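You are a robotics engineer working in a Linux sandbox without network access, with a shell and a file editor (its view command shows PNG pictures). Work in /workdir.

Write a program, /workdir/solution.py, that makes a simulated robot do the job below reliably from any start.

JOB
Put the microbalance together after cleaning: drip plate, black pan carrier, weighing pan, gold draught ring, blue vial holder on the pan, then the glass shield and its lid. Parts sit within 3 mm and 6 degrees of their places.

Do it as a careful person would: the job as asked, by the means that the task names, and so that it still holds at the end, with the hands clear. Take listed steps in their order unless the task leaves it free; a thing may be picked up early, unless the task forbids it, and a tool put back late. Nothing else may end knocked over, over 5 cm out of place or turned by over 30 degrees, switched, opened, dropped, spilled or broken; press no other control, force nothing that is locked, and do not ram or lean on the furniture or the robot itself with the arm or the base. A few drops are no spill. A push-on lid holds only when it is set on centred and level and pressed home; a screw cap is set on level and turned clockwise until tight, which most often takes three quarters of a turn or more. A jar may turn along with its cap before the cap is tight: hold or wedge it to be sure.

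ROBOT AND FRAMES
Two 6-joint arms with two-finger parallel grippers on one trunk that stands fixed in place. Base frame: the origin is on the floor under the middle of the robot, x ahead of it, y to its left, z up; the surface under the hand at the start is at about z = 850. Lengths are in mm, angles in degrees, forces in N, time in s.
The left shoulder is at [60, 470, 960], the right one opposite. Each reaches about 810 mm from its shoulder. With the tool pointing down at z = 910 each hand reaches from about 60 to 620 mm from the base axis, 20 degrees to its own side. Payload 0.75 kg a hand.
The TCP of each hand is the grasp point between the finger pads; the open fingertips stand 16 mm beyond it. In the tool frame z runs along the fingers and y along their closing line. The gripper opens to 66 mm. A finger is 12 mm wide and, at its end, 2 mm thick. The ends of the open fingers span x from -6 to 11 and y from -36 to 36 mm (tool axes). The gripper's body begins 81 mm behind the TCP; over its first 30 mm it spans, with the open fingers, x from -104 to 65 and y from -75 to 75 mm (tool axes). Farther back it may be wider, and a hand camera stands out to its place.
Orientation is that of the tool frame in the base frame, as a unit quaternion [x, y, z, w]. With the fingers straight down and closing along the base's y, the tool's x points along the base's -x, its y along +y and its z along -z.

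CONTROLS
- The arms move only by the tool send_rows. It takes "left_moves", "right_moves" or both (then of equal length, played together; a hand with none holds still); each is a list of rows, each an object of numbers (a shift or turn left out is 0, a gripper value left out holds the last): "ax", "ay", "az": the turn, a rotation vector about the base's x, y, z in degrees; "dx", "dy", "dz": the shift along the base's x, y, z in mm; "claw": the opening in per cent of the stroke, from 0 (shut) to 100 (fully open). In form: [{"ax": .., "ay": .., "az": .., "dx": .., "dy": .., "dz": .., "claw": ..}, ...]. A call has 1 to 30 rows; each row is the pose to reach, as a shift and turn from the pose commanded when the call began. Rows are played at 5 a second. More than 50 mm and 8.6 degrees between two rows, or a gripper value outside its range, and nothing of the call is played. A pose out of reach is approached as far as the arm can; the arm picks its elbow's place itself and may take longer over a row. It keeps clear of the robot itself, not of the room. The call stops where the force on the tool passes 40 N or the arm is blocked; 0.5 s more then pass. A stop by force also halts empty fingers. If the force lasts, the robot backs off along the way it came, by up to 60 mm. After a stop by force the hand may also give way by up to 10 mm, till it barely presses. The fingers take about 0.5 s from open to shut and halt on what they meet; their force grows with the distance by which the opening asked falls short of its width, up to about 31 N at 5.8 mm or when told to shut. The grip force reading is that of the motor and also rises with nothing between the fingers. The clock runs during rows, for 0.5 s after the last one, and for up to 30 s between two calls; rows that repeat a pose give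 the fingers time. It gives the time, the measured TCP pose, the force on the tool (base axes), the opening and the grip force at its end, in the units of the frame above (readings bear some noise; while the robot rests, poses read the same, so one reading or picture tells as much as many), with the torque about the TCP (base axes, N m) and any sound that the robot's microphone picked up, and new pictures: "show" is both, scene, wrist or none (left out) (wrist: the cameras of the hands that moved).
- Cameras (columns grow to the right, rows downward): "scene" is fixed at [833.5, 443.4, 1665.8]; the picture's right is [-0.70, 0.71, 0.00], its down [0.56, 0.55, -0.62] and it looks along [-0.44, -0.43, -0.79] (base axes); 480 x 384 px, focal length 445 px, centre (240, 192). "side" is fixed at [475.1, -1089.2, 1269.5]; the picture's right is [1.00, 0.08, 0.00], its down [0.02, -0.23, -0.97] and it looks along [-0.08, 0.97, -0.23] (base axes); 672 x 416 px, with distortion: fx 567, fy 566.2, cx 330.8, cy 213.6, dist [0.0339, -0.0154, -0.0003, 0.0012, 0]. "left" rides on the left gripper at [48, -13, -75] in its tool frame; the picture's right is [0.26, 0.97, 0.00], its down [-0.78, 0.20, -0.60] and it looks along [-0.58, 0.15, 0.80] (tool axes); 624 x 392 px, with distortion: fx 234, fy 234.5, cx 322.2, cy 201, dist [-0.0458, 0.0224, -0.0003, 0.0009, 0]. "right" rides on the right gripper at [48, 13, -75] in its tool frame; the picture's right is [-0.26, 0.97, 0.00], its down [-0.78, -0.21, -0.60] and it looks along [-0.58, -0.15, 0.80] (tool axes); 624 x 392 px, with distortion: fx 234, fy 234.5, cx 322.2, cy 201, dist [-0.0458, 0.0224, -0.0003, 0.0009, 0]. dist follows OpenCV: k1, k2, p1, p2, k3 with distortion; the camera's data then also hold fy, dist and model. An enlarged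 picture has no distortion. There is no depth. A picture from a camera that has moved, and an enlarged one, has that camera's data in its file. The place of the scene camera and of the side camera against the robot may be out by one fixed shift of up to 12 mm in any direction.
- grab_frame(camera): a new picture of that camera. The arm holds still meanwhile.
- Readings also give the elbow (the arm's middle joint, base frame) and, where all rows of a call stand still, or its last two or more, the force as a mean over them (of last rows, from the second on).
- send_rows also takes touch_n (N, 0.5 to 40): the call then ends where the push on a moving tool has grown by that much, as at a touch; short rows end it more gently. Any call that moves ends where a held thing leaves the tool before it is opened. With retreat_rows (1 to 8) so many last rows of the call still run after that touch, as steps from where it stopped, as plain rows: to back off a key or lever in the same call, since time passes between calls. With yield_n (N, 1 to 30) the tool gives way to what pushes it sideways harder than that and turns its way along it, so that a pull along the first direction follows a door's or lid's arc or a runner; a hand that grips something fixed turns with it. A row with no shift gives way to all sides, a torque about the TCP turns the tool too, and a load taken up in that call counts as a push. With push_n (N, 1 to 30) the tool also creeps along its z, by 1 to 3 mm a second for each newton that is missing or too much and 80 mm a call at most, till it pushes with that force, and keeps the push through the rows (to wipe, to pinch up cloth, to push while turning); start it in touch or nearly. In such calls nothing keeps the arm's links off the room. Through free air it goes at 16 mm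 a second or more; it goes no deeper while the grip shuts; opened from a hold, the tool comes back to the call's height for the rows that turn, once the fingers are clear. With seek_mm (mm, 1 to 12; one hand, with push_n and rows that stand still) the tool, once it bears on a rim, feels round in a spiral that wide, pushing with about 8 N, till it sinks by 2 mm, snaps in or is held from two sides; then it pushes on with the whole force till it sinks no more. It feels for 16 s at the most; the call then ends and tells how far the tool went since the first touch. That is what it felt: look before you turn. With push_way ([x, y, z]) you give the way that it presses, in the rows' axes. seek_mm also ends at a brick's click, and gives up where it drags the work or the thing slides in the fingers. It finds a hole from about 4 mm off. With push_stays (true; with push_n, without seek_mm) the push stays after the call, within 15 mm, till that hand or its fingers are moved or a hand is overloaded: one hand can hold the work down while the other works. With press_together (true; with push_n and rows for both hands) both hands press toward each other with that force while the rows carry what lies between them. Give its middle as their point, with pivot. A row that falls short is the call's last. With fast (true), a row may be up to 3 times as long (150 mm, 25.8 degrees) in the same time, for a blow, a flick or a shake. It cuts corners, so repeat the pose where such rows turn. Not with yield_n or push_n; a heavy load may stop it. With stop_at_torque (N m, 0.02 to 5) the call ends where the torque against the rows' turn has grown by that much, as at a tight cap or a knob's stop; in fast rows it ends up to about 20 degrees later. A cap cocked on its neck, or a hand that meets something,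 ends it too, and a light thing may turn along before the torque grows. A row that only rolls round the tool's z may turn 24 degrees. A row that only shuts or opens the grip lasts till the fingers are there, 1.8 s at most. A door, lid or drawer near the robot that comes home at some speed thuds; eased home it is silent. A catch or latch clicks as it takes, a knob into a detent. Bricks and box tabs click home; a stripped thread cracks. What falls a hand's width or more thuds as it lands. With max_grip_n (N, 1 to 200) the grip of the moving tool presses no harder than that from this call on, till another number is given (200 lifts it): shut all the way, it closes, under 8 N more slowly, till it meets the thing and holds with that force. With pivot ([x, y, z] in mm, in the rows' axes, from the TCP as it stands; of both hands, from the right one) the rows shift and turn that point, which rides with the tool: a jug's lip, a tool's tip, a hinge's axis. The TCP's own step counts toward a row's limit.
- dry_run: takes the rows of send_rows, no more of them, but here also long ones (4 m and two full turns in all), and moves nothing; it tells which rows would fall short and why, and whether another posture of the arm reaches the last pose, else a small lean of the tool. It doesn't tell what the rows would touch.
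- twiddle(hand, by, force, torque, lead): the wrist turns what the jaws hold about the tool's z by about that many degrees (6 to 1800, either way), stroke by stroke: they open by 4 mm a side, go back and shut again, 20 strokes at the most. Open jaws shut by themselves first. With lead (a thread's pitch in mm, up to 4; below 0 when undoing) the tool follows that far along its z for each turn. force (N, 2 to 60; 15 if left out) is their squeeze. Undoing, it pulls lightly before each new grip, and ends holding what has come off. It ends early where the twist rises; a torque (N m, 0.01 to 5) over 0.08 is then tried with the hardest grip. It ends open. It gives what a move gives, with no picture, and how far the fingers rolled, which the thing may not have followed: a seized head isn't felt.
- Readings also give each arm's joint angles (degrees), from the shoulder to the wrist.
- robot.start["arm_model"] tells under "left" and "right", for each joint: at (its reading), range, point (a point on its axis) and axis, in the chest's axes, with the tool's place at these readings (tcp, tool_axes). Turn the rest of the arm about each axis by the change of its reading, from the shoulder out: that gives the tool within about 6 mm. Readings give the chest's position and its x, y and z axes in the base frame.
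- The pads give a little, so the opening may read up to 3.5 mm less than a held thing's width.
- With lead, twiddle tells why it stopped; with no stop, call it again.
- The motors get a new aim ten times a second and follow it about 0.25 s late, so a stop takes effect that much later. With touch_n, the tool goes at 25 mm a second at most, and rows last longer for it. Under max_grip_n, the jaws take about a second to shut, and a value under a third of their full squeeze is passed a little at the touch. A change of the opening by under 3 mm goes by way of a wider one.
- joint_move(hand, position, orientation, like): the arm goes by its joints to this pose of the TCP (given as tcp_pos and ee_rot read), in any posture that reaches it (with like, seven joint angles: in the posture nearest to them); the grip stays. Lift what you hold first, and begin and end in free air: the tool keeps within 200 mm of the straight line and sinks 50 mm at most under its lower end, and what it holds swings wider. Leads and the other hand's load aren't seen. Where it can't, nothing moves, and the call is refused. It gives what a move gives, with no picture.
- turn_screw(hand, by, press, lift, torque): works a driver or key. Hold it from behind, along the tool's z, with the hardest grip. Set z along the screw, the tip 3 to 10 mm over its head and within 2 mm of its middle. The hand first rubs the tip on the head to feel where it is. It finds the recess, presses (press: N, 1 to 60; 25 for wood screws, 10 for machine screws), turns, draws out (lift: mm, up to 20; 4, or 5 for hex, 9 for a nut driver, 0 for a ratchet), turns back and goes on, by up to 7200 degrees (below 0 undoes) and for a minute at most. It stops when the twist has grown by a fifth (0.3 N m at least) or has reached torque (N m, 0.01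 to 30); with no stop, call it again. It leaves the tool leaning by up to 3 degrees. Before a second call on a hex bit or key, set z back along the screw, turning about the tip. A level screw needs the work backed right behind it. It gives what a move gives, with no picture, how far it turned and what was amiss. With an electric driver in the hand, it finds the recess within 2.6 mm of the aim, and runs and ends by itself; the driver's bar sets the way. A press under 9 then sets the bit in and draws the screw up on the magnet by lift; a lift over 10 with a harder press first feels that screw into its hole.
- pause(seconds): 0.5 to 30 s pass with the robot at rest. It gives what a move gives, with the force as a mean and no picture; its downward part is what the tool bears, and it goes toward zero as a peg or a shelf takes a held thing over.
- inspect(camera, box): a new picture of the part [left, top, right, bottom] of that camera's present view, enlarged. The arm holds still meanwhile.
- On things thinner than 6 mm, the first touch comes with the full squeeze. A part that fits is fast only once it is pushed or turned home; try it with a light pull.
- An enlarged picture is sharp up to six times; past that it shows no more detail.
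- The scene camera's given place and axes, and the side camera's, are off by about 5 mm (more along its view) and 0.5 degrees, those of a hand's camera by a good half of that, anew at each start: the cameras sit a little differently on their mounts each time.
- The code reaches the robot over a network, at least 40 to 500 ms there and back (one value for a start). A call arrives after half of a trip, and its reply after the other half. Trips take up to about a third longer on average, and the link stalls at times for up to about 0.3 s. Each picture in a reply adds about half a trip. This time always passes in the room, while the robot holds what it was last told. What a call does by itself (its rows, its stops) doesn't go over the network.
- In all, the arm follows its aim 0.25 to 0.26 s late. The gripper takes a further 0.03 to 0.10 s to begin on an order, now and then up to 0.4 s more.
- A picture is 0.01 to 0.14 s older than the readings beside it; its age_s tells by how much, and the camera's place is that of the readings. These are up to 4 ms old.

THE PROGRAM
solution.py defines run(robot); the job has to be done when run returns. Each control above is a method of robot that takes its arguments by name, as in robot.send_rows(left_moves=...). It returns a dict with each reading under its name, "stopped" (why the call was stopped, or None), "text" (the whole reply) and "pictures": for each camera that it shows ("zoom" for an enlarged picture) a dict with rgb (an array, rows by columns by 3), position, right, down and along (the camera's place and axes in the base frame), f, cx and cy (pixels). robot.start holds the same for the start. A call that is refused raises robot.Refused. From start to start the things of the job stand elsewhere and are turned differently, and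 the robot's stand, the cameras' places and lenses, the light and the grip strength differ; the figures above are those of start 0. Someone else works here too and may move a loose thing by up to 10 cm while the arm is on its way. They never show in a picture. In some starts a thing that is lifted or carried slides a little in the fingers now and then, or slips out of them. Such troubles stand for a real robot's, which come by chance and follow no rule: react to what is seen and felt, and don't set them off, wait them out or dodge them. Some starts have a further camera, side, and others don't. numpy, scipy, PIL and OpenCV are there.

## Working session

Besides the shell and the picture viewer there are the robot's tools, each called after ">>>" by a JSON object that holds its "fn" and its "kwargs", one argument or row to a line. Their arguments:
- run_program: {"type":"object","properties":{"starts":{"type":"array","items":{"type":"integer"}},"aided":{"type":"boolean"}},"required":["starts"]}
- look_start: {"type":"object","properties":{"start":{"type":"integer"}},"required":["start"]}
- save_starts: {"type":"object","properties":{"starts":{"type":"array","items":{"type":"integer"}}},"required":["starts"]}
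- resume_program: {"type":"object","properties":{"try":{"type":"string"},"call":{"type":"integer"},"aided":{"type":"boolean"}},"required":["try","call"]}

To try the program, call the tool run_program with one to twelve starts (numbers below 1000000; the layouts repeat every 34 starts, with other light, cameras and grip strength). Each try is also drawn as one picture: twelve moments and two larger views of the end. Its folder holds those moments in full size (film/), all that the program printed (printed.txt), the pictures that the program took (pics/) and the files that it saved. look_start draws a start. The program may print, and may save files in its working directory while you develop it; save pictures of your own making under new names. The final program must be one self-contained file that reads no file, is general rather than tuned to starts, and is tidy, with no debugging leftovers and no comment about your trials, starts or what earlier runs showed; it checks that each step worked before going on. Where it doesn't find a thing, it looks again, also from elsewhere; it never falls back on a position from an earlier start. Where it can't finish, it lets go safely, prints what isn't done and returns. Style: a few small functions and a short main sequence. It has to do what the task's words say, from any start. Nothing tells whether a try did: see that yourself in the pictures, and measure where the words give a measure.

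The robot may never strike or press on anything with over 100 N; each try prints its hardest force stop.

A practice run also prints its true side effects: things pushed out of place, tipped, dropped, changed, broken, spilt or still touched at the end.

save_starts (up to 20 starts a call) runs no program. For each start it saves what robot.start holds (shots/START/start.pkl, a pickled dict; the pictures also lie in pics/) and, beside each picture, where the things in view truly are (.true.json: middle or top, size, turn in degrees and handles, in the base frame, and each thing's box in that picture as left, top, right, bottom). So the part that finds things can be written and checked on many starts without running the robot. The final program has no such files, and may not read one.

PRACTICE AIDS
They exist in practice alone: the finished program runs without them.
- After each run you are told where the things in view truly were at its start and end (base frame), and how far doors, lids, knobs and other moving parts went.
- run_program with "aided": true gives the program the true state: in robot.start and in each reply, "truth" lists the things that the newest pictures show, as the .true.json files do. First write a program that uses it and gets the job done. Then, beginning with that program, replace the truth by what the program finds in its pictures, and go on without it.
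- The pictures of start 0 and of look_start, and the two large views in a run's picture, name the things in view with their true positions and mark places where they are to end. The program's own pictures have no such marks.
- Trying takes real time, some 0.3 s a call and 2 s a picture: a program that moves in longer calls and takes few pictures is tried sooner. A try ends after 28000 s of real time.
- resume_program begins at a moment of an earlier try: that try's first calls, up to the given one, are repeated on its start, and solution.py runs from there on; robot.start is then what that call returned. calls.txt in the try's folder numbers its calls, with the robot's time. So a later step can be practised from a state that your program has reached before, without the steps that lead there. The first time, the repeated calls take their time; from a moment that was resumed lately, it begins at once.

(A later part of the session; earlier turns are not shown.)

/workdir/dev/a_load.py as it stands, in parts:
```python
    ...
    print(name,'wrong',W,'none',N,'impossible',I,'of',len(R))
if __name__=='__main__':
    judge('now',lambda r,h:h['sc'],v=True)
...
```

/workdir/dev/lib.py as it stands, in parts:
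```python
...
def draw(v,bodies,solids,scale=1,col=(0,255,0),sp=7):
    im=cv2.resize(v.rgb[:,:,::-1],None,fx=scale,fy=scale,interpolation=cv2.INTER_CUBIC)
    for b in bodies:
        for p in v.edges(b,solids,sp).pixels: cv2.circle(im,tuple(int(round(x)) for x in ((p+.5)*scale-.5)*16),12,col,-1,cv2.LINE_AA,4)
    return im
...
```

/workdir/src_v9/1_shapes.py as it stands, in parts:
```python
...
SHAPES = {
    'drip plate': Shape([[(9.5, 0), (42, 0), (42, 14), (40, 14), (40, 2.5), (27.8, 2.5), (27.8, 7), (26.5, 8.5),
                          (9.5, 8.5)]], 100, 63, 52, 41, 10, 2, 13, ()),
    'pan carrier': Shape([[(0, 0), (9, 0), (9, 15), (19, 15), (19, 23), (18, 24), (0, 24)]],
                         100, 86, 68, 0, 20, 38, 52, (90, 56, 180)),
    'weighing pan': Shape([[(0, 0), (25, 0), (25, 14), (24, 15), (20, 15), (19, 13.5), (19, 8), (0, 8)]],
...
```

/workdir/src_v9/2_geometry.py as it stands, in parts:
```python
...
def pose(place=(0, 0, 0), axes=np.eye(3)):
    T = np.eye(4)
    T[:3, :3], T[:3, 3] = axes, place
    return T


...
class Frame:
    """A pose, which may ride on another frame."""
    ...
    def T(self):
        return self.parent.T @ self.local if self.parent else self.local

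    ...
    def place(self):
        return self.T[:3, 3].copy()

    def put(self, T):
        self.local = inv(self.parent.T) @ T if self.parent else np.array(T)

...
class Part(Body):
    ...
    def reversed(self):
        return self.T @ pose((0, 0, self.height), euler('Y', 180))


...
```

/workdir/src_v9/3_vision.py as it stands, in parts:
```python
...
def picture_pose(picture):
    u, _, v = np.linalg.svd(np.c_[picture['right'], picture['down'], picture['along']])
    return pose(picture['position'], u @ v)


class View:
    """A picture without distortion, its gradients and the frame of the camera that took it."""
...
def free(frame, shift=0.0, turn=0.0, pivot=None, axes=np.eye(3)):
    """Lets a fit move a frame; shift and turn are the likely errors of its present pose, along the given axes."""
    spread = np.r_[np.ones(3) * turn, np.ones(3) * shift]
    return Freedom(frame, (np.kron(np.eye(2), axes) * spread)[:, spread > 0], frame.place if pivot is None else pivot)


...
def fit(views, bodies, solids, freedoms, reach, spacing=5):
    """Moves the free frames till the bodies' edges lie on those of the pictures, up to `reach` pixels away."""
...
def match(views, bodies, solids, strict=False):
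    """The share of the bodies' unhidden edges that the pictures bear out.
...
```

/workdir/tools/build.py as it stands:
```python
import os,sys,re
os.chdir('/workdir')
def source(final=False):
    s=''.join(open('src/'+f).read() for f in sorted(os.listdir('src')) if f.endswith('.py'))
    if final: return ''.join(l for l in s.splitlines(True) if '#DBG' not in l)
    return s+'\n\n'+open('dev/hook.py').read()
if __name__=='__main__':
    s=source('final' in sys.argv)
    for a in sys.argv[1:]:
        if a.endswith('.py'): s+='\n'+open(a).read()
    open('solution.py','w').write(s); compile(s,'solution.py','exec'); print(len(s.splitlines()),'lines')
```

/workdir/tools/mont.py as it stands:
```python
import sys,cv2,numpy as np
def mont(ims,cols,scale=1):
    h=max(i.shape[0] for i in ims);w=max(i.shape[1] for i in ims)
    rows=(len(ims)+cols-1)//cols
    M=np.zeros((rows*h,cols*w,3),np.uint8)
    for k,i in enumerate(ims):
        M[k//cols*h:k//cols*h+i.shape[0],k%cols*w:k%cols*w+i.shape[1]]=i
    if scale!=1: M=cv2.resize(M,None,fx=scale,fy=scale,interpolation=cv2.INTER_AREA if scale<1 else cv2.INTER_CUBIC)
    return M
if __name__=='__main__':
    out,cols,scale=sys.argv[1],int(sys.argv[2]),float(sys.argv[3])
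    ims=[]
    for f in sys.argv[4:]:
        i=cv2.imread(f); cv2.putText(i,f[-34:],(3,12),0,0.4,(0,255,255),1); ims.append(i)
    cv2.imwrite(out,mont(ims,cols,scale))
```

View /workdir/runs/024_start306/film.png

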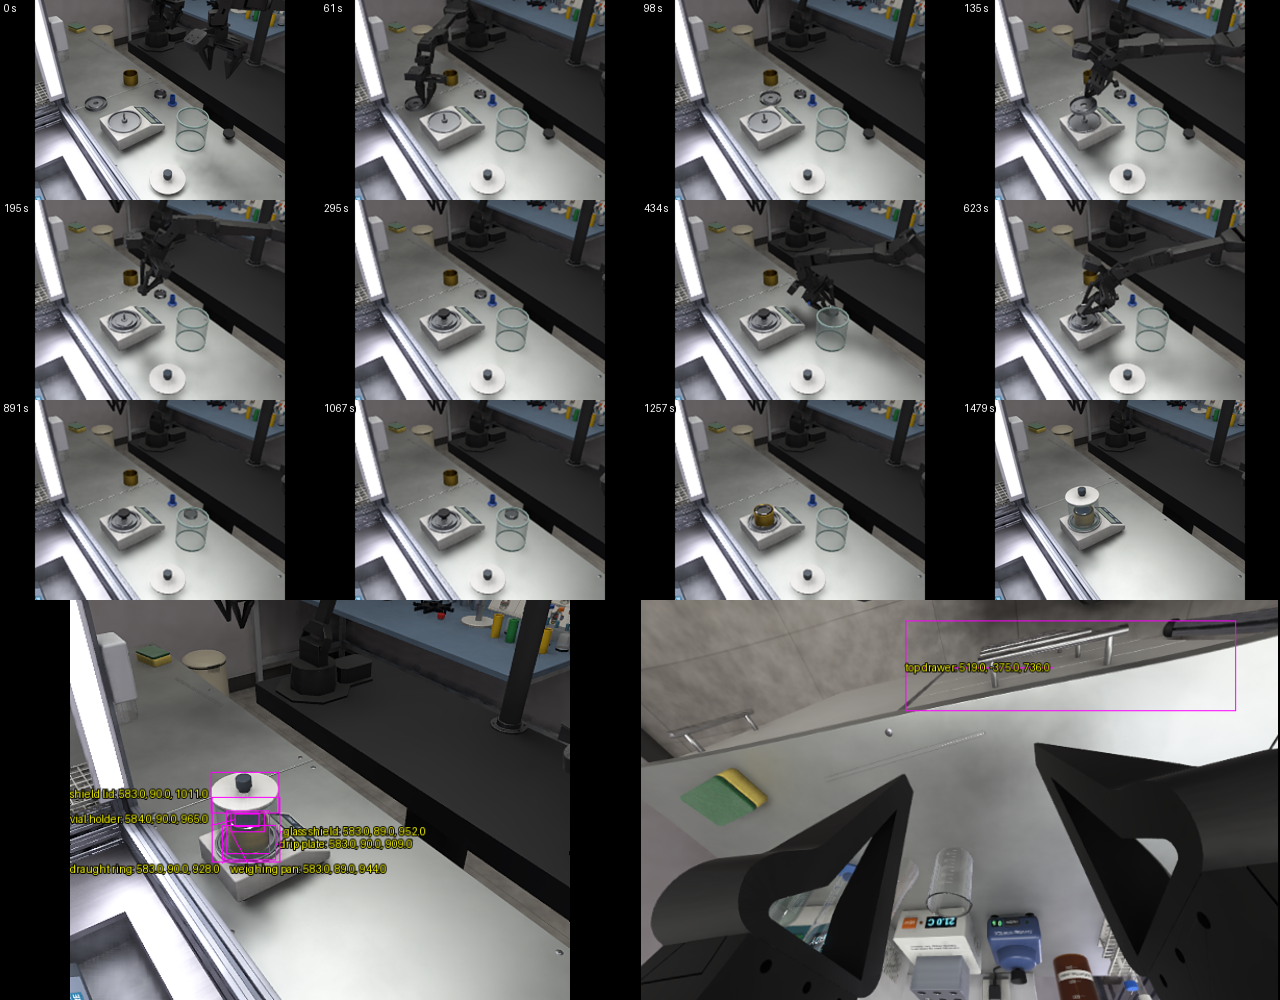

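```bash
cd /workdir && ls runs/024_start306 && ls runs/024_start306/pics | wc -l && ls runs/024_start306/film && sed -n 1,5p runs/024_start306/calls.txt | cut -c1-250 && cat dev/show.py
```

```text
calls.txt
film
film.png
pics
printed.txt
solution.py
664
00_0s.png
01_61s.png
02_98s.png
03_135s.png
04_195s.png
05_295s.png
06_434s.png
07_623s.png
08_891s.png
09_1067s.png
10_1257s.png
11_1479s.png
1 1.4 s joint_move
2 5.2 s send_rows
3 6.2 s joint_move
4 11.2 s send_rows
5 11.3 s inspect
exec(open('/workdir/dev/lib.py').read())
# show.py run cols scale n[:view][r] ...
run,cols,scale=sys.argv[1],int(sys.argv[2]),float(sys.argv[3]); ims=[]
for a in sys.argv[4:]:
    raw=a.endswith('r'); a=a.rstrip('r'); r=run
    if '/' in a: r,a=a.split('/')
    n,_,k=a.partition(':'); b,V,st=restore(r,int(n))
    for i,v in enumerate(V):
        if not k or str(i) in k:
            im=draw(v,[] if raw else [b.balance]+b.parts,b.solids(),scale); cv2.putText(im,f'{n} {st["tag"]}',(3,12),0,.45,(0,0,255),1); ims.append(im)
cv2.imwrite('view/a.png',mont(ims,cols))
```

```bash
cd /workdir && cat runs/024_start306/printed.txt; ls runs/024_start306/pics | sed -n '1,12p'; python - <<'E'
import re
L=open('/workdir/runs/024_start306/calls.txt').read().splitlines()
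out=[];prev=None;cnt=0
for l in L:
    n,t,_,k=l.split()[:4]
    if 330<float(t)<1200: out.append((int(n),float(t),k))
s=''
i=0
while i<len(out):
    j=i
    while j<len(out) and out[j][2]==out[i][2]: j+=1
    s+=f"{out[i][0]}@{out[i][1]:.0f}:{out[i][2][0]}{j-i} "
    i=j
print(s)
E
```

```text
stopped in row 8 (left hand): the held thing left the tool; the commanded pose is now the measured one
the weighing pan does not go home
the weighing pan does not go home
The balance is put together.
000_left.json
000_left.png
000_right.json
000_right.png
000_scene.json
000_scene.png
000_side.json
000_side.png
007_zoom.json
007_zoom.png
008_zoom.json
008_zoom.png
185@330:s8 193@349:i8 201@381:s3 204@390:i1 205@392:s1 206@392:i1 207@397:s8 215@417:i3 218@434:s5 223@441:i3 226@447:s4 230@451:i3 233@456:s3 236@466:i8 244@469:s2 246@476:i1 247@478:s1 248@478:i1 249@482:s7 256@498:i3 259@531:s3 262@534:i3 265@542:s4 269@547:i3 272@558:s1 273@558:i3 276@567:s5 281@574:i3 284@583:s1 285@583:i3 288@592:s6 294@599:i3 297@611:s1 298@611:i3 301@622:s10 311@635:i3 314@643:s12 326@673:i8 334@706:s2 336@712:i1 337@714:s1 338@714:i1 339@716:s7 346@732:i3 349@760:s5 354@767:i3 357@775:s4 361@780:i3 364@788:s1 365@788:i3 368@797:s4 372@801:i3 375@810:s1 376@810:i3 379@818:s8 387@829:i3 390@837:s1 391@837:i3 394@845:s8 402@856:i3 405@864:s10 415@891:i8 423@923:s3 426@932:i1 427@934:s1 428@934:i1 429@936:s17 446@979:i8 454@1011:s3 457@1020:i1 458@1022:s1 459@1022:i1 460@1024:s9 469@1046:i3 472@1049:s3 475@1052:i3 478@1054:s2 480@1055:i3 483@1057:s3 486@1067:i8 494@1099:s2 496@1104:i1 497@1111:s3 500@1118:i1 501@1121:s1 502@1121:i1 503@1122:s9 512@1141:i3 515@1145:s5 520@1151:i3 523@1159:s6 529@1168:i3 532@1170:s2 534@1172:i3 537@1180:s1 538@1180:i8 546@1183:s3 549@1192:i1 550@1194:s1 551@1194:i1 552@1197:s2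 
```

```bash
cd /workdir && mkdir -p view && python - <<'E'
import cv2,numpy as np
d='runs/024_start306/pics/'
rows=[]
for n in (256,269,281,311,361,402):
    ims=[]
    for k in range(3):
        im=cv2.imread(d+'%03d_zoom.png'%(n+k))
        im=cv2.resize(im,(int(im.shape[1]*260/im.shape[0]),260),interpolation=cv2.INTER_AREA)
        cv2.putText(im,str(n+k),(3,14),0,.5,(0,0,255),1); ims.append(im)
    rows.append(np.hstack(ims))
w=max(r.shape[1] for r in rows)
cv2.imwrite('view/a.png',np.vstack([np.pad(r,((0,0),(0,w-r.shape[1]),(0,0))) for r in rows]))
E
```

```text
[ WARN:0@0.009] global loadsave.cpp:275 findDecoder imread_('runs/024_start306/pics/256_zoom.png'): can't open/read file: check file path/integrity
Traceback (most recent call last):
  File "<stdin>", line 8, in <module>
AttributeError: 'NoneType' object has no attribute 'shape'
```

View /workdir/view/a.png

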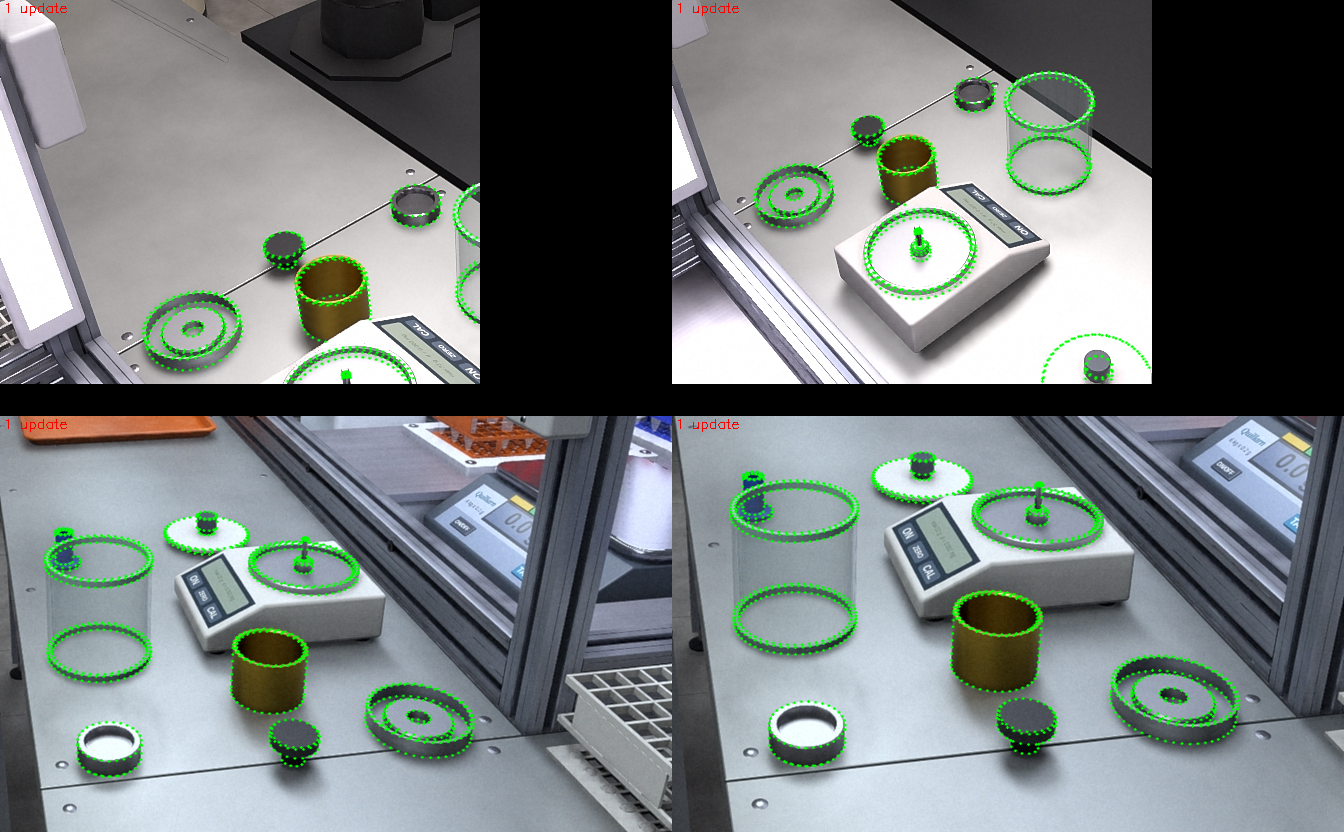

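```bash
cd /workdir && ls runs/024_start306/pics | grep png | tr '\n' ' ' | sed 's/_zoom.png//g' | cut -c1-1500
```

```text
000_left.png 000_right.png 000_scene.png 000_side.png 007 008 009 010 011 012 013 014 015 016 021 024 026 037 038 039 045 046 047 052 053 054 060 061 062 063 064 065 066 067 071 073 076 088 089 090 097 098 099 105 106 107 111 112 113 115 116 117 118 120 121 122 123 126 129 138 139 140 147 148 149 155 156 157 161 162 163 165 166 167 168 170 171 172 173 176 179 189 190 191 192 193 194 195 196 200 202 224 225 226 227 228 229 230 231 236 238 248 249 250 257 258 259 264 265 266 271 272 273 274 275 276 277 278 281 283 292 293 294 299 300 301 306 307 308 310 311 313 319 320 321 323 324 325 333 334 335 337 338 339 351 352 353 367 368 369 370 371 372 373 374 378 380 388 389 390 397 398 399 404 405 406 408 409 410 416 417 418 420 421 422 431 432 433 435 436 437 447 448 449 461 462 463 464 465 466 467 468 472 474 493 494 495 496 497 498 499 500 505 507 517 518 519 523 524 525 528 529 530 535 536 537 538 539 540 541 542 545 549 551 562 563 564 570 571 572 579 580 581 584 585 586 588 589 590 591 592 593 594 595 600 602 611 612 613 621 622 623 627 628 629 632 633 634 637 638 639 640 641 642 643 644 647 649 659 660 661 667 668 669 673 674 675 678 679 680 682 683 684 685 686 687 688 689 693 695 705 706 707 714 715 716 723 724 725 728 729 730 732 733 734 735 736 737 738 739 743 745 754 755 756 763 764 765 774 775 776 779 780 781 783 784 785 786 787 788 789 790 
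```

```bash
cd /workdir && python - <<'E'
import cv2,numpy as np
d='runs/024_start306/pics/'
rows=[]
for n in (248,292,306,333,404,447):
    ims=[]
    for k in range(3):
        im=cv2.imread(d+'%03d_zoom.png'%(n+k))
        im=cv2.resize(im,(int(im.shape[1]*260/im.shape[0]),260),interpolation=cv2.INTER_AREA)
        cv2.putText(im,str(n+k),(3,14),0,.5,(0,0,255),1); ims.append(im)
    rows.append(np.hstack(ims))
w=max(r.shape[1] for r in rows)
cv2.imwrite('view/a.png',np.vstack([np.pad(r,((0,0),(0,w-r.shape[1]),(0,0))) for r in rows]))
E
```

```text
(no output)
```

View /workdir/view/a.png

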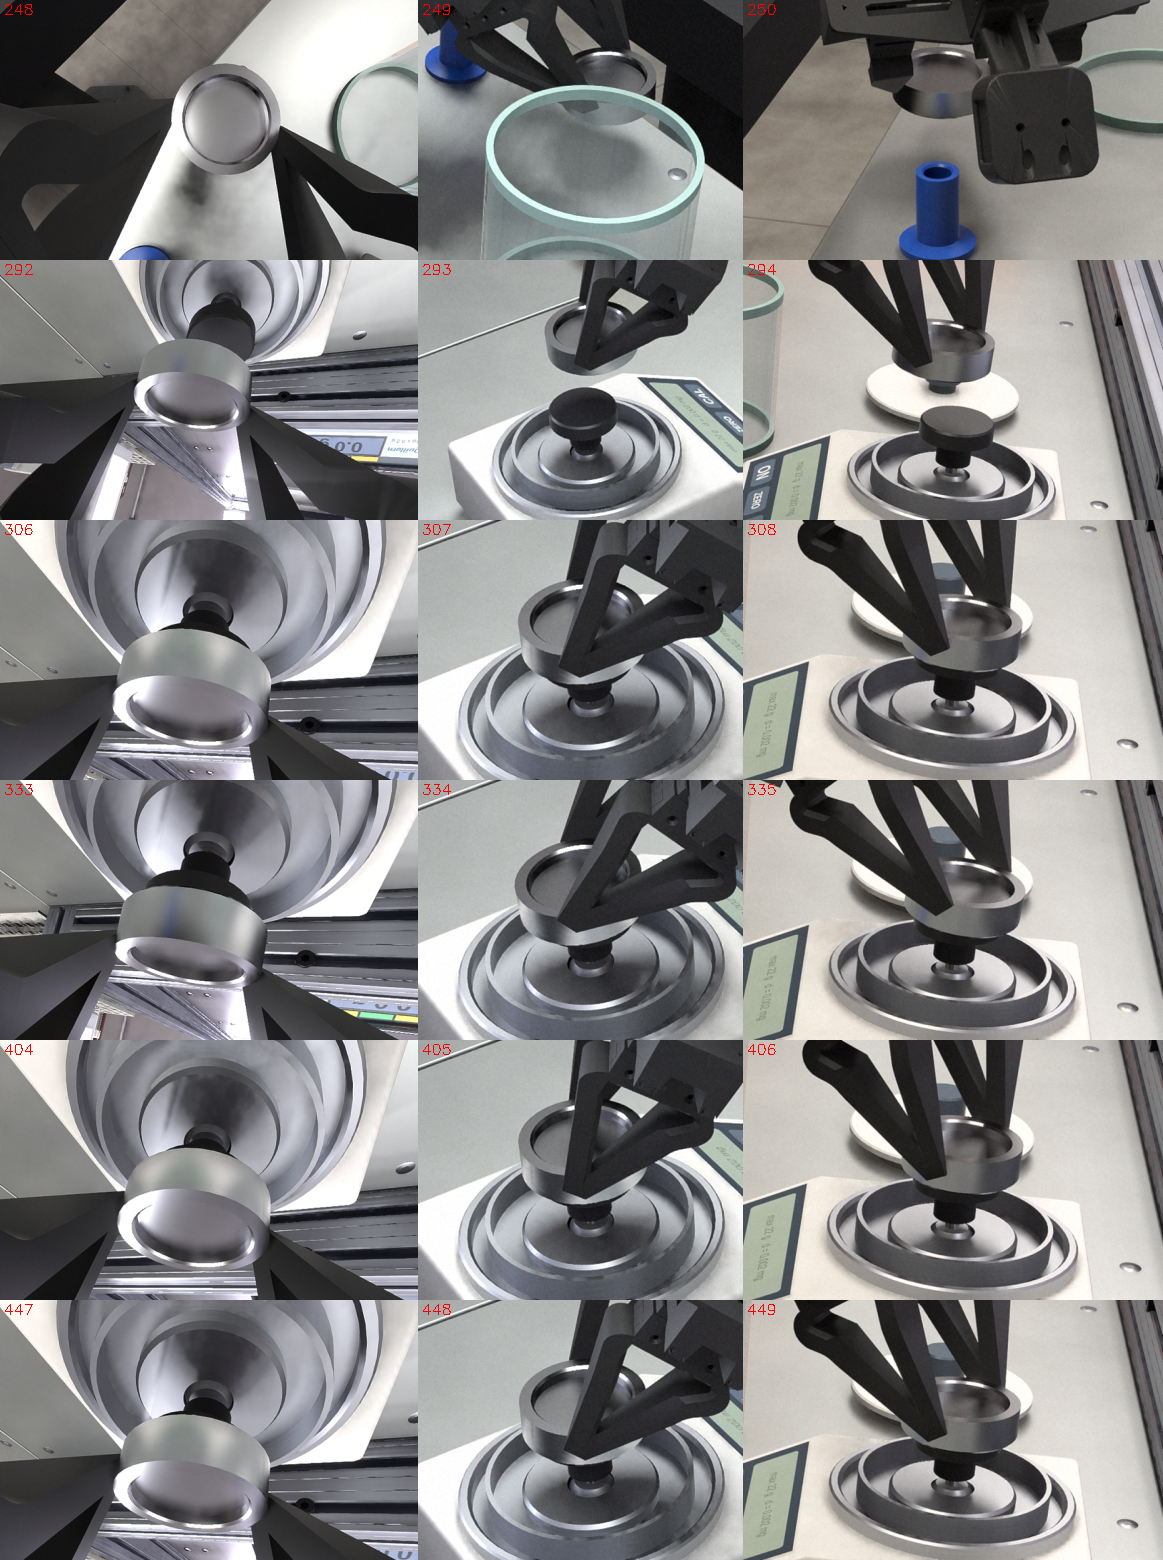

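```bash
cd /workdir && python - <<'E'
import cv2,numpy as np
d='runs/024_start306/pics/'
def im(n,h=250):
    a=cv2.imread(d+'%03d_zoom.png'%n)
    a=cv2.resize(a,(int(a.shape[1]*h/a.shape[0]),h),interpolation=cv2.INTER_AREA)
    cv2.putText(a,str(n),(3,14),0,.5,(0,0,255),1); return a
rows=[np.hstack([im(n) for n in r]) for r in ((200,202,236,238),(283,380,474,507),(462,466,494,498),(551,517,518,519),(579,580,581))]
w=max(r.shape[1] for r in rows)
cv2.imwrite('view/a.png',np.vstack([np.pad(r,((0,0),(0,w-r.shape[1]),(0,0))) for r in rows]))
E
```

```text
(no output)
```

View /workdir/view/a.png

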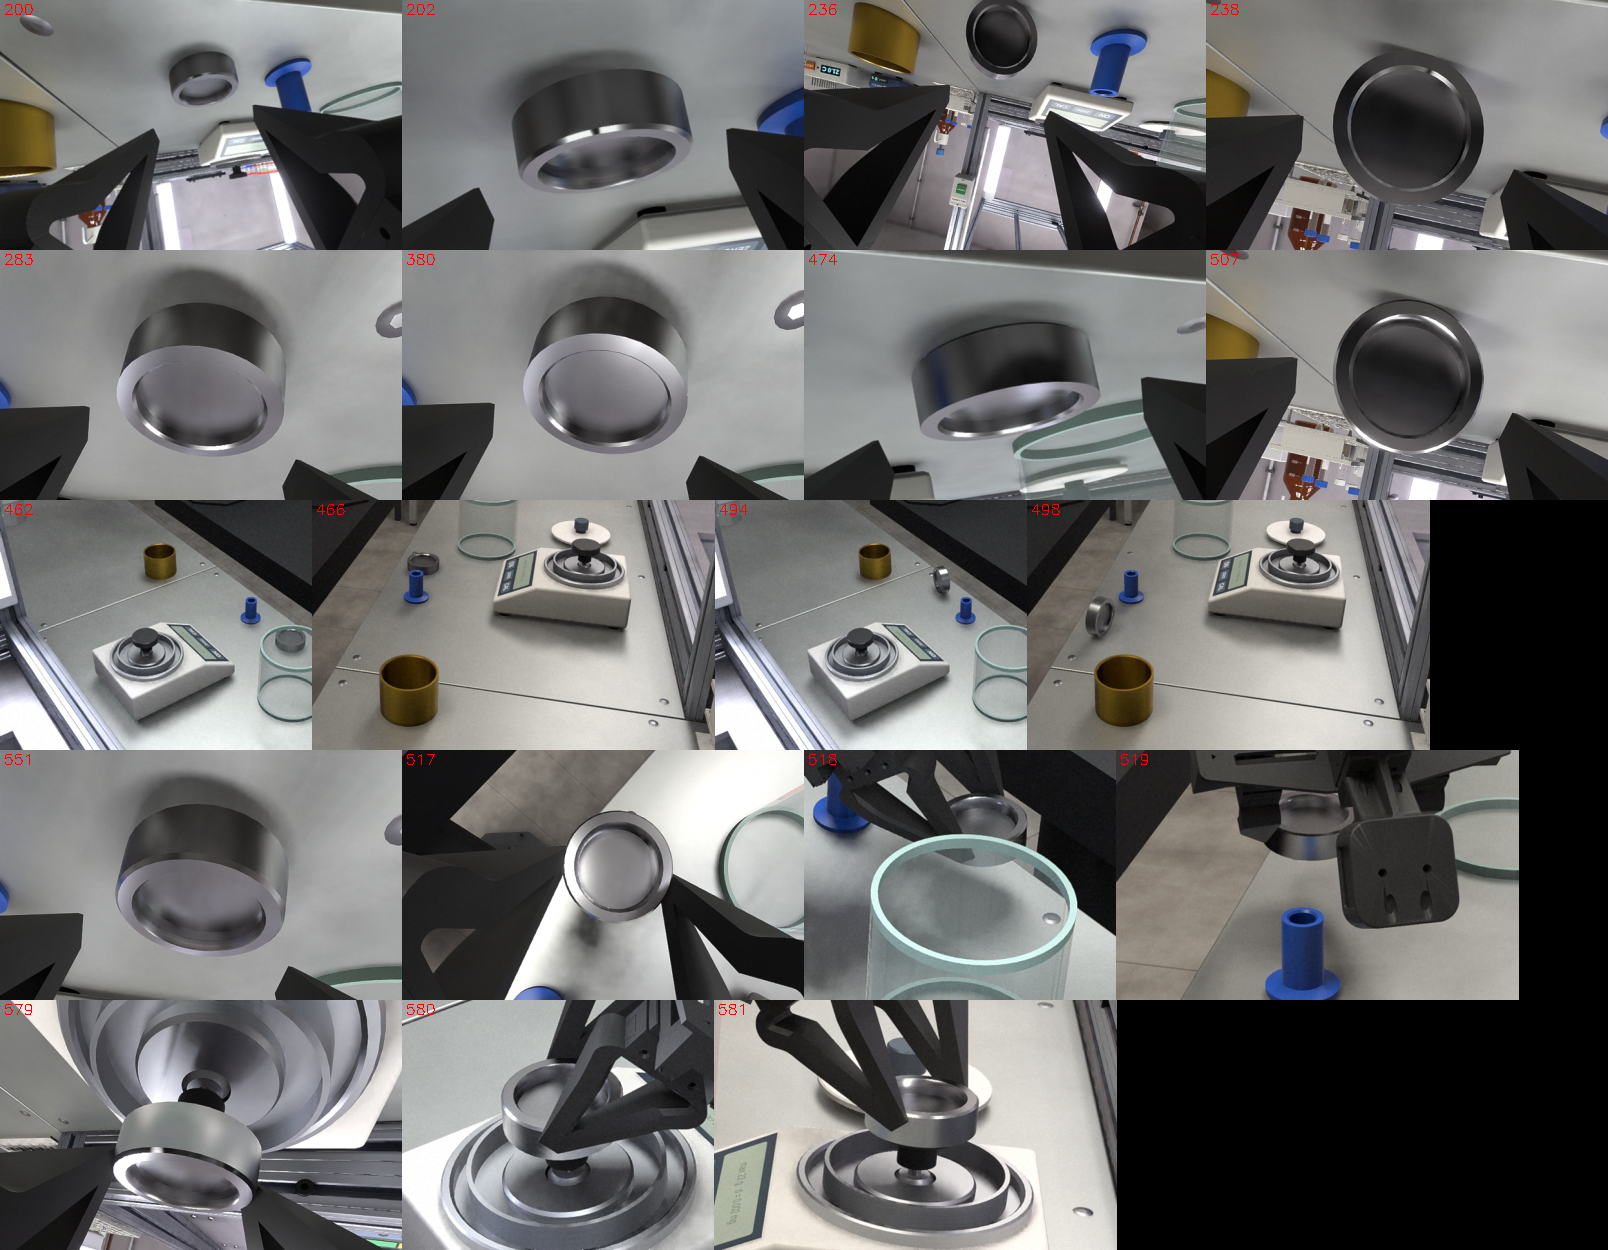

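```bash
cd /workdir && export OMP_NUM_THREADS=1 && cat dev/lib.py && cat dev/x_topple.py && cat dev/hook.py && python dev/digest.py 023 259 | cut -c1-260 && cat runs/024_start306/pics/283_zoom.json
```

```text
import sys,os,pickle,types,glob,json,time
os.chdir('/workdir'); sys.path[:0]=['tools']
from build import source
from mont import mont
exec(compile(source(),'solution_dev','exec'))
_S['log']=sys.stdout
def truth_of(s):
    T={}
    for f in glob.glob(f'shots/{s}/pics/*.true.json'):
        for t in json.load(open(f))['things']: T[t['name']]=t
    return T
def start_of(s): return pickle.load(open(f'shots/{s}/start.pkl','rb'))
def true_bench(s):
    b=Bench(types.SimpleNamespace(start=start_of(s))); t=truth_of(s)
    b.balance.put(pose(np.r_[t['microbalance']['centre'][:2], BENCH_Z] + [28, 0, 0]))
    for p in b.parts: p.put(pose(np.r_[t[p.name]['centre'][:2], BENCH_Z]))
    b.found=[b.balance]+b.parts
    return b
_B={}
def restore(run,n,when='after'):
    """bench and views of a logged look"""
    st=pickle.load(open(f'runs/{run}/look{n:03d}.pkl','rb'))
    if 'b' not in _B: _B['b']=Bench(types.SimpleNamespace(start=start_of(0))); _B['cams']={c.name:c for c in _B['b'].cameras}
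    b=_B['b']; S=st['before'] if when=='before' and st.get('before') else st
    b.cameras=[c for k,c in _B['cams'].items() if k in S['frames']]
    F=_frames(b)
    for k,(T,par) in S['frames'].items():
        F[k].local=T.copy()
        if isinstance(F[k],Part): F[k].parent=F[par] if par else None
    for a in b.arms:
        a.opening,a.q,ld=S['arms'][a.side]; a.load=F[ld] if ld else None; a.pose_links(a.q)
        for f,s in zip(a.fingers,(1,-1)): f.local=pose((0,s*a.opening/2,0))
    b.found=[F[k] for k in S['found']] if 'found' in S else [b.balance]+b.parts
    for p in b.parts: p.home=p.name in S.get('home',[])
    V=[View(dict(f=f,cx=c[0]+.5,cy=c[1]+.5,rgb=cv2.imdecode(np.frombuffer(p,np.uint8),1)),F[nm]) for nm,f,c,p in st['views']]
    return b,V,st
def draw(v,bodies,solids,scale=1,col=(0,255,0),sp=7):
    im=cv2.resize(v.rgb[:,:,::-1],None,fx=scale,fy=scale,interpolation=cv2.INTER_CUBIC)
    for b in bodies:
        for p in v.edges(b,solids,sp).pixels: cv2.circle(im,tuple(int(round(x)) for x in ((p+.5)*scale-.5)*16),12,col,-1,cv2.LINE_AA,4)
    return im
def scat(x,y,c=None,title='',W=260,H=200,xl=None,yl=None):
    x,y=np.array(x,float),np.array(y,float); im=np.full((H,W,3),255,np.uint8)
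    xl=xl or np.percentile(x,[1,99])+np.array([-1,1])*.05*np.ptp(x); yl=yl or np.percentile(y,[1,99])+np.array([-1,1])*.05*np.ptp(y)
    f=lambda a,b:(int(np.clip((a-xl[0])/(xl[1]-xl[0]+1e-9),-1,2)*W),int(H-np.clip((b-yl[0])/(yl[1]-yl[0]+1e-9),-1,2)*H))
    cv2.line(im,f(0,yl[0]),f(0,yl[1]),(200,200,200)); cv2.line(im,f(xl[0],0),f(xl[1],0),(200,200,200))
    c=np.zeros(len(x)) if c is None else np.array(c,float); col=cv2.applyColorMap(np.uint8((c-c.min())/(np.ptp(c)+1e-9)*255),cv2.COLORMAP_JET)[:,0]
    for a,b,k in zip(x,y,col): cv2.circle(im,f(a,b),2,k.tolist(),-1)
    cv2.putText(im,'%s x[%.2f %.2f] y[%.2f %.2f]'%(title,*xl,*yl),(2,10),0,.35,(0,0,0)); cv2.rectangle(im,(0,0),(W-1,H-1),(0,0,0)); return im
# practice only: lays some parts on their sides, forgets them, then runs the program
_main, _Bench = _run, Bench
def _run(robot):
    global Bench
    bench = _Bench(robot); clear_hands(bench); survey(bench)
    R = np.random.default_rng(int(sum(t['yaw'] for t in _S['truth'].values() if 'yaw' in t)) % 1000)
    for part, slant in [(bench.parts[i], s) for i, s in ((5, 90), ((1, 125), (4, 100))[R.integers(2)])]:
        try:
            h = R.uniform(0, 360)
            moves = [best_move(bench, part, part.T, [part.lying(spot, slant, a) for a in h + np.arange(0, 360, 30)])
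                     for spot in [part.place] + free_spots(bench, part, 3)]
            move = min(moves, key=lambda m: m.cost)
            trace('plan', part.name, move.arm.side, 'cost', round(move.cost, 1), 'to', *brief(move.end @ inv(move.grip)), 'tilt', round(180 - lean(move.grip)), 'from', *brief(part.T))
            if move.cost > 140: continue
            T = part.T
            pick(bench, part, move); lay_down(bench, move.arm, move.end); clear_hands(bench)
            part.put(T); survey(bench)
        except Trouble as e:
            trace('TROUBLE setup', e); clear_hands(bench); survey(bench)
    trace('SETUP DONE')
    Bench = lambda robot: bench
    _main(robot)
# ======== development hooks (not in the final program)
import pickle as _pk, time as _time, traceback as _tb, io as _io
np.set_printoptions(suppress=True, precision=1, linewidth=220)
_S = dict(n=0, log=None, robot=None, calls=0, pics=0, truth={})
def trace(*a):
    if _S['log'] is None: _S['log'] = open('trace.txt', 'w')
    print(f"[{_S['calls']}]", *a, file=_S['log'], flush=True)
def brief(g):
    if isinstance(g, np.ndarray) and g.shape == (4, 4): return [g[:3, 3], round(lean(g)), round(bearing(g[:3, 2]))]
    return [x for h in g for x in brief(h)] if isinstance(g, tuple) else [g]
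class _P(_pk.Pickler):
    def persistent_id(self, o):
        if isinstance(o, _Spy): return 'robot'
    def reducer_override(self, o):
        if type(o) is View:
            ok, png = cv2.imencode('.png', o.rgb)
            return (dict, (dict(kind='View', png=png.tobytes(), f=o.f, centre=o.centre, camera=o.camera),))
        return NotImplemented
def _frames(bench):
    d = {'balance': bench.balance, **{p.name: p for p in bench.parts}, **{c.name: c for c in bench.cameras}}
    for a in bench.arms: d.update({a.side + '.read': a.read, a.side + '.tool': a.tool, a.side: a.camera})
    return d
def _state(bench, views):
    F = _frames(bench); name = {id(f): k for k, f in F.items()}
    return dict(frames={k: (f.local.copy(), name.get(id(f.parent))) for k, f in F.items()},
                arms={a.side: (a.opening, a.q.copy(), a.load and a.load.name) for a in bench.arms},
                views=[(v.camera.name, v.f, v.centre, cv2.imencode('.png', v.rgb)[1].tobytes()) for v in views],
                truth=dict(_S['truth']), calls=_S['calls'], found=[name[id(b)] for b in bench.found], home=[p.name for p in bench.parts if p.home])
def before(tag, bench, views, *args):
    _S['before'] = dict(_state(bench, []), args=[getattr(a, 'side', None) or getattr(a, 'name', None) or a for a in args if not isinstance(a, np.ndarray)] + [a for a in args if isinstance(a, np.ndarray)])
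def shown(tag, bench, views, bodies, arm=None):
    _S['n'] += 1
    st = _state(bench, views); st['tag'] = tag; st['before'] = _S.pop('before', None)
    _pk.dump(st, open(f"look{_S['n']:03d}.pkl", 'wb'))
    solids = bench.solids()
    txt = ' '.join(f"{getattr(b, 'name', 'balance').split()[-1]}:" + ','.join('%.2f' % match([v], [b], solids) for v in views) for b in bodies)
    if arm: txt += f' bias {arm.tool.local[:3, 3]} {turn_between(np.eye(4), arm.tool.local)}'
    if arm and arm.load:
        p = arm.load; t = _S['truth'].get(p.name); tb = _S['truth'].get('microbalance')
        txt += f' part {p.place - bench.balance.place} lean {lean(p.T):.1f} pad {apply(inv(pose(p.place, p.T[:3,:3] @ euler("Z", bearing((inv(p.T) @ arm.tool.T)[:3, 1]) - 90))), apply(arm.tool.T, PAD))} tilt {180 - lean(inv(p.local)):.1f} roll {np.degrees(np.arcsin(p.local[1, 2])):.1f}'
        if t and tb: txt += f" TRUE {np.array(t['centre']) - p.T[:3, 2] * p.height / 2 - [tb['centre'][0] + 28, tb['centre'][1], 850]} {t['tilt']}"
    trace(f"look{_S['n']}", tag, txt)
class _Spy:
    def __init__(s, robot): s._r = robot; s.start = robot.start; s.Refused = robot.Refused; s._see(robot.start)
    def _see(s, r):
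        for t in r.get('truth') or []:
            o = _S['truth'].get(t['name']); _S['truth'][t['name']] = t
            if o and 'foot_top_z' in t and t['foot_top_z'][0] < 853 and o['foot_top_z'][0] < 853 and norm(np.subtract(o['centre'], t['centre'])) > 3: trace('MOVED', t['name'], o['centre'], t['centre'], t['tilt'])
    def __getattr__(s, k):
        f = getattr(s._r, k)
        def g(**kw):
            r = f(**kw); _S['calls'] += 1; _S['pics'] += len(r.get('pictures') or {}); s._see(r)
            if r.get('stopped'): trace('STOPPED', r['stopped'])
            if 'heard' in r.get('text', '') or 'sound' in r.get('text', ''): trace('SOUND', [l for l in r['text'].split('\n') if 'heard' in l or 'sound' in l])
            if k == 'send_rows':
                _S.setdefault('rows', []).append((_S['calls'], kw, {a: b for a, b in r.items() if a not in ('text', 'truth', 'pictures')}))
            return r
        return g
_run = run
def run(robot):
    t0 = _time.time(); c0 = _time.process_time()
    try: _run(_Spy(robot))
    except Exception: trace(_tb.format_exc()); print(_tb.format_exc()[-600:])
    _pk.dump(_S.get('rows'), open('rows.pkl', 'wb'))
    print(f"calls {_S['calls']} pics {_S['pics']} real {_time.time() - t0:.0f} cpu {_time.process_time() - c0:.0f}")
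== 023_start259

[14] plate R20 RELAY c16 sight_hand2.64 P3.69 s1 P4.69 s4 G1.9 L5.66(-219.1,-32.6,25 l4 t22) s4 L6.69(-223.5,-28.1,9 l1 t22) s3 L7.68(-223.7,-28.4,0 l0 t22)
[56] plate L30 c2 sight_hand9.65 P10.67 s1 P11.72 s4 G1.3 L12.67(4.9,10.5,118 l2 t32) s6 L13.67(0.3,-0.6,69 l2 t32) s4 L14.68(0.5,-0.4,53 l1 t32) R15.74 => True [ 0.1 -0.6 -0. ] 0.0
[104] carrier L35 c2 P17.70 s1 P18.76 s3 G36.6 L19.69(2.2,3.4,116 l1 t36) s3 L20.72(0.0,0.6,94 l0 t36) s8 L21.67(-0.3,-0.0,68 l1 t38) R22.67 => True [ 0. -0.1 -0. ] 0.1
[149] pan L35 c7 P24.61 s1 P25.64 s5 G49.2 <<161 STOPPED stopped in row 11 (left hand): the held thing left the tool; the commanded pose is now the measured on>> <<161 TROUBLE stopped in row 11 (left hand): the held thing left the tool; the commanded pose is n
[172] pan L135 LAY FROM180 c112 P27.67 s1 P28.64 s5 G49.2 s5 <<203 found weighing pan True [344.8 -22.9 875.1] 90 -154 TRUE [None, None]>>
[203] pan L45 RELAY FROM90 c34 P30.65x9 s1 P31.73 s5 G49.4 L32.66(-228.6,-122.8,25 l3 t45) s4 L33.68(-240.1,-135.3,7 l0 t45) s2 L34.68(-239.5,-135.3,0 l0 t45)
[244] pan L30 c1 P36.66 s1 P37.65 s4 G49.2 L38.60(2.5,7.0,123 l2 t30) s6 L39.60(0.5,-0.7,100 l1 t30) s3 L40.60(0.6,-0.1,87 l1 t32) R41.60 => True [ 0.5 -0.1 0.4] 0.3
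[289] ring R35 RELAY c20 P43.68 s1 P44.74 s10 <<305 TROUBLE the fingers do not get round the draught ring>>
[315] ring R40 RELAY c22 P46.69 s1 P47.76 s9 G61.9 L48.76(-236.5,-128.5,28 l2 t40) s3 L49.76(-232.7,-130.0,9 l0 t40) s2 L50.73(-234.6,-129.4,1 l0 t40)
[357] ring L35 c2 P52.71 s1 P53.76 s4 G61.3 L54.76(2.1,5.6,134 l1 t35) s7 L55.79(1.2,-0.1,69 l2 t35) s6 L56.73x16(0.4,-0.4,54 l0 t35) R57.76 => True [ 0.3 -0.3 -0.1] 0.1
[406] holder L35 c5 P59.74 s1 P60.73 s5 G17.8 L61.59(4.4,10.2,135 l2 t36) s4 L62.62(-0.0,-0.1,108 l0 t36) s8 L63.67(-0.3,-0.7,95 l0 t37) R64.67 => True [-0.3 -0.7 0.5] 0.3
[455] shield L40 c4 P66.76 s1 P67.80 s6 G3.4 L68.72(-2.8,-4.6,134 l4 t38) s7 L69.76(0.5,0.0,66 l0 t38) s3 L70.77(0.6,-0.2,52 l0 t38) R71.77 => True [ 1. -0.4 0.1] 0.0
[503] lid L40 c5 P73.76 s1 P74.79 s5 G22.9 L75.62(-1.7,5.2,184 l1 t41) s4 L76.69(-0.1,-0.3,157 l1 t41) s3 L77.69(-0.2,0.1,146 l1 t41) R78.73 => True [-0. -0.1 -0. ] 0.1
{"position": [245.8, 148.5, 926.8], "right": [0.0966, 0.9795, -0.1767], "down": [0.3434, 0.1339, 0.9296], "along": [0.9342, -0.1505, -0.3234], "f": 504.6, "cx": 297.7, "cy": 412.0, "age_s": 0.017}
```

```bash
cd /workdir && export OMP_NUM_THREADS=1 && cat > dev/pan1.py <<'E'
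exec(open('/workdir/dev/lib.py').read())
d='runs/024_start306/pics/'
def load(n):
    p=json.load(open(d+'%03d_zoom.json'%n)); p['rgb']=cv2.imread(d+'%03d_zoom.png'%n)[:,:,::-1].copy()
    return View(p,Frame(picture_pose(p)))
def body(o):
    SHAPES['weighing pan']=SHAPES['weighing pan']._replace(outlines=[o]); return Part('weighing pan')
TOP=[(25, 14), (24, 15), (20, 15), (19, 13.5), (19, 8), (0, 8)]
def locate(v,px,p,flip):
    ray=v.camera.T[:3,:3]@np.r_[(np.array(px)-v.centre)/v.f,1]; best=(0,None)
    for z in (-8,0,8):
        c=v.camera.place+ray*(857.5+z-v.camera.place[2])/ray[2]
        p.put(pose(c-[0,0,7.5]))
        if flip: p.put(p.reversed())
        fit([v],[p],[p],[free(p,6,3,p.middle)],40,spacing=4); fit([v],[p],[p],[free(p,1,1,p.middle)],8,spacing=4)
        best=max(best,(match([v],[p],[p]),p.T),key=lambda a:a[0])
    p.put(best[1]); return best[0]
if __name__=='__main__':
    ims=[]
    for n,px in ((283,(200,130)),(380,(203,125)),(474,(203,130))):
        v=load(n); px=np.array(px)*392/250
        res=[]
        for r,ch,dep in itertools.product((19.3,19.6,20),((1,1),(1.5,1.5),(1.5,2),(2,2)),(5,5.5,6)):
            p=body([(0,dep),(r,dep),(r,ch[1]),(r+ch[0],0),(25,0)]+TOP)
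            if not res: locate(v,px,p,True); T=p.T
            p.put(T); fit([v],[p],[p],[free(p,1,1,p.middle)],5,spacing=4)
            res.append((round(match([v],[p],[p]),3),r,ch,dep,p))
        res.sort(key=lambda a:-a[0]); print(n,[a[:4] for a in res[:6]]); p=res[0][4]
        ims.append(draw(v,[p],[p],2,sp=12)[100:700,300:950])
    cv2.imwrite('view/a.png',mont(ims,3))
E
python dev/pan1.py
```

```text
283 [(0.708, 19.6, (1, 1), 5), (0.69, 19.6, (1, 1), 5.5), (0.682, 19.6, (1, 1), 6), (0.671, 19.3, (1, 1), 5), (0.648, 19.3, (1, 1), 6), (0.634, 19.3, (1, 1), 5.5)]
380 [(0.782, 19.6, (1, 1), 5), (0.771, 19.6, (1, 1), 5.5), (0.755, 19.6, (1, 1), 6), (0.731, 19.3, (1, 1), 5), (0.704, 19.3, (1, 1), 6), (0.691, 19.3, (1, 1), 5.5)]
474 [(0.746, 19.3, (1, 1), 5), (0.74, 19.6, (1, 1), 5), (0.729, 19.3, (1, 1), 6), (0.72, 19.6, (1, 1), 6), (0.703, 19.3, (1, 1), 5.5), (0.697, 19.6, (1, 1), 5.5)]
```

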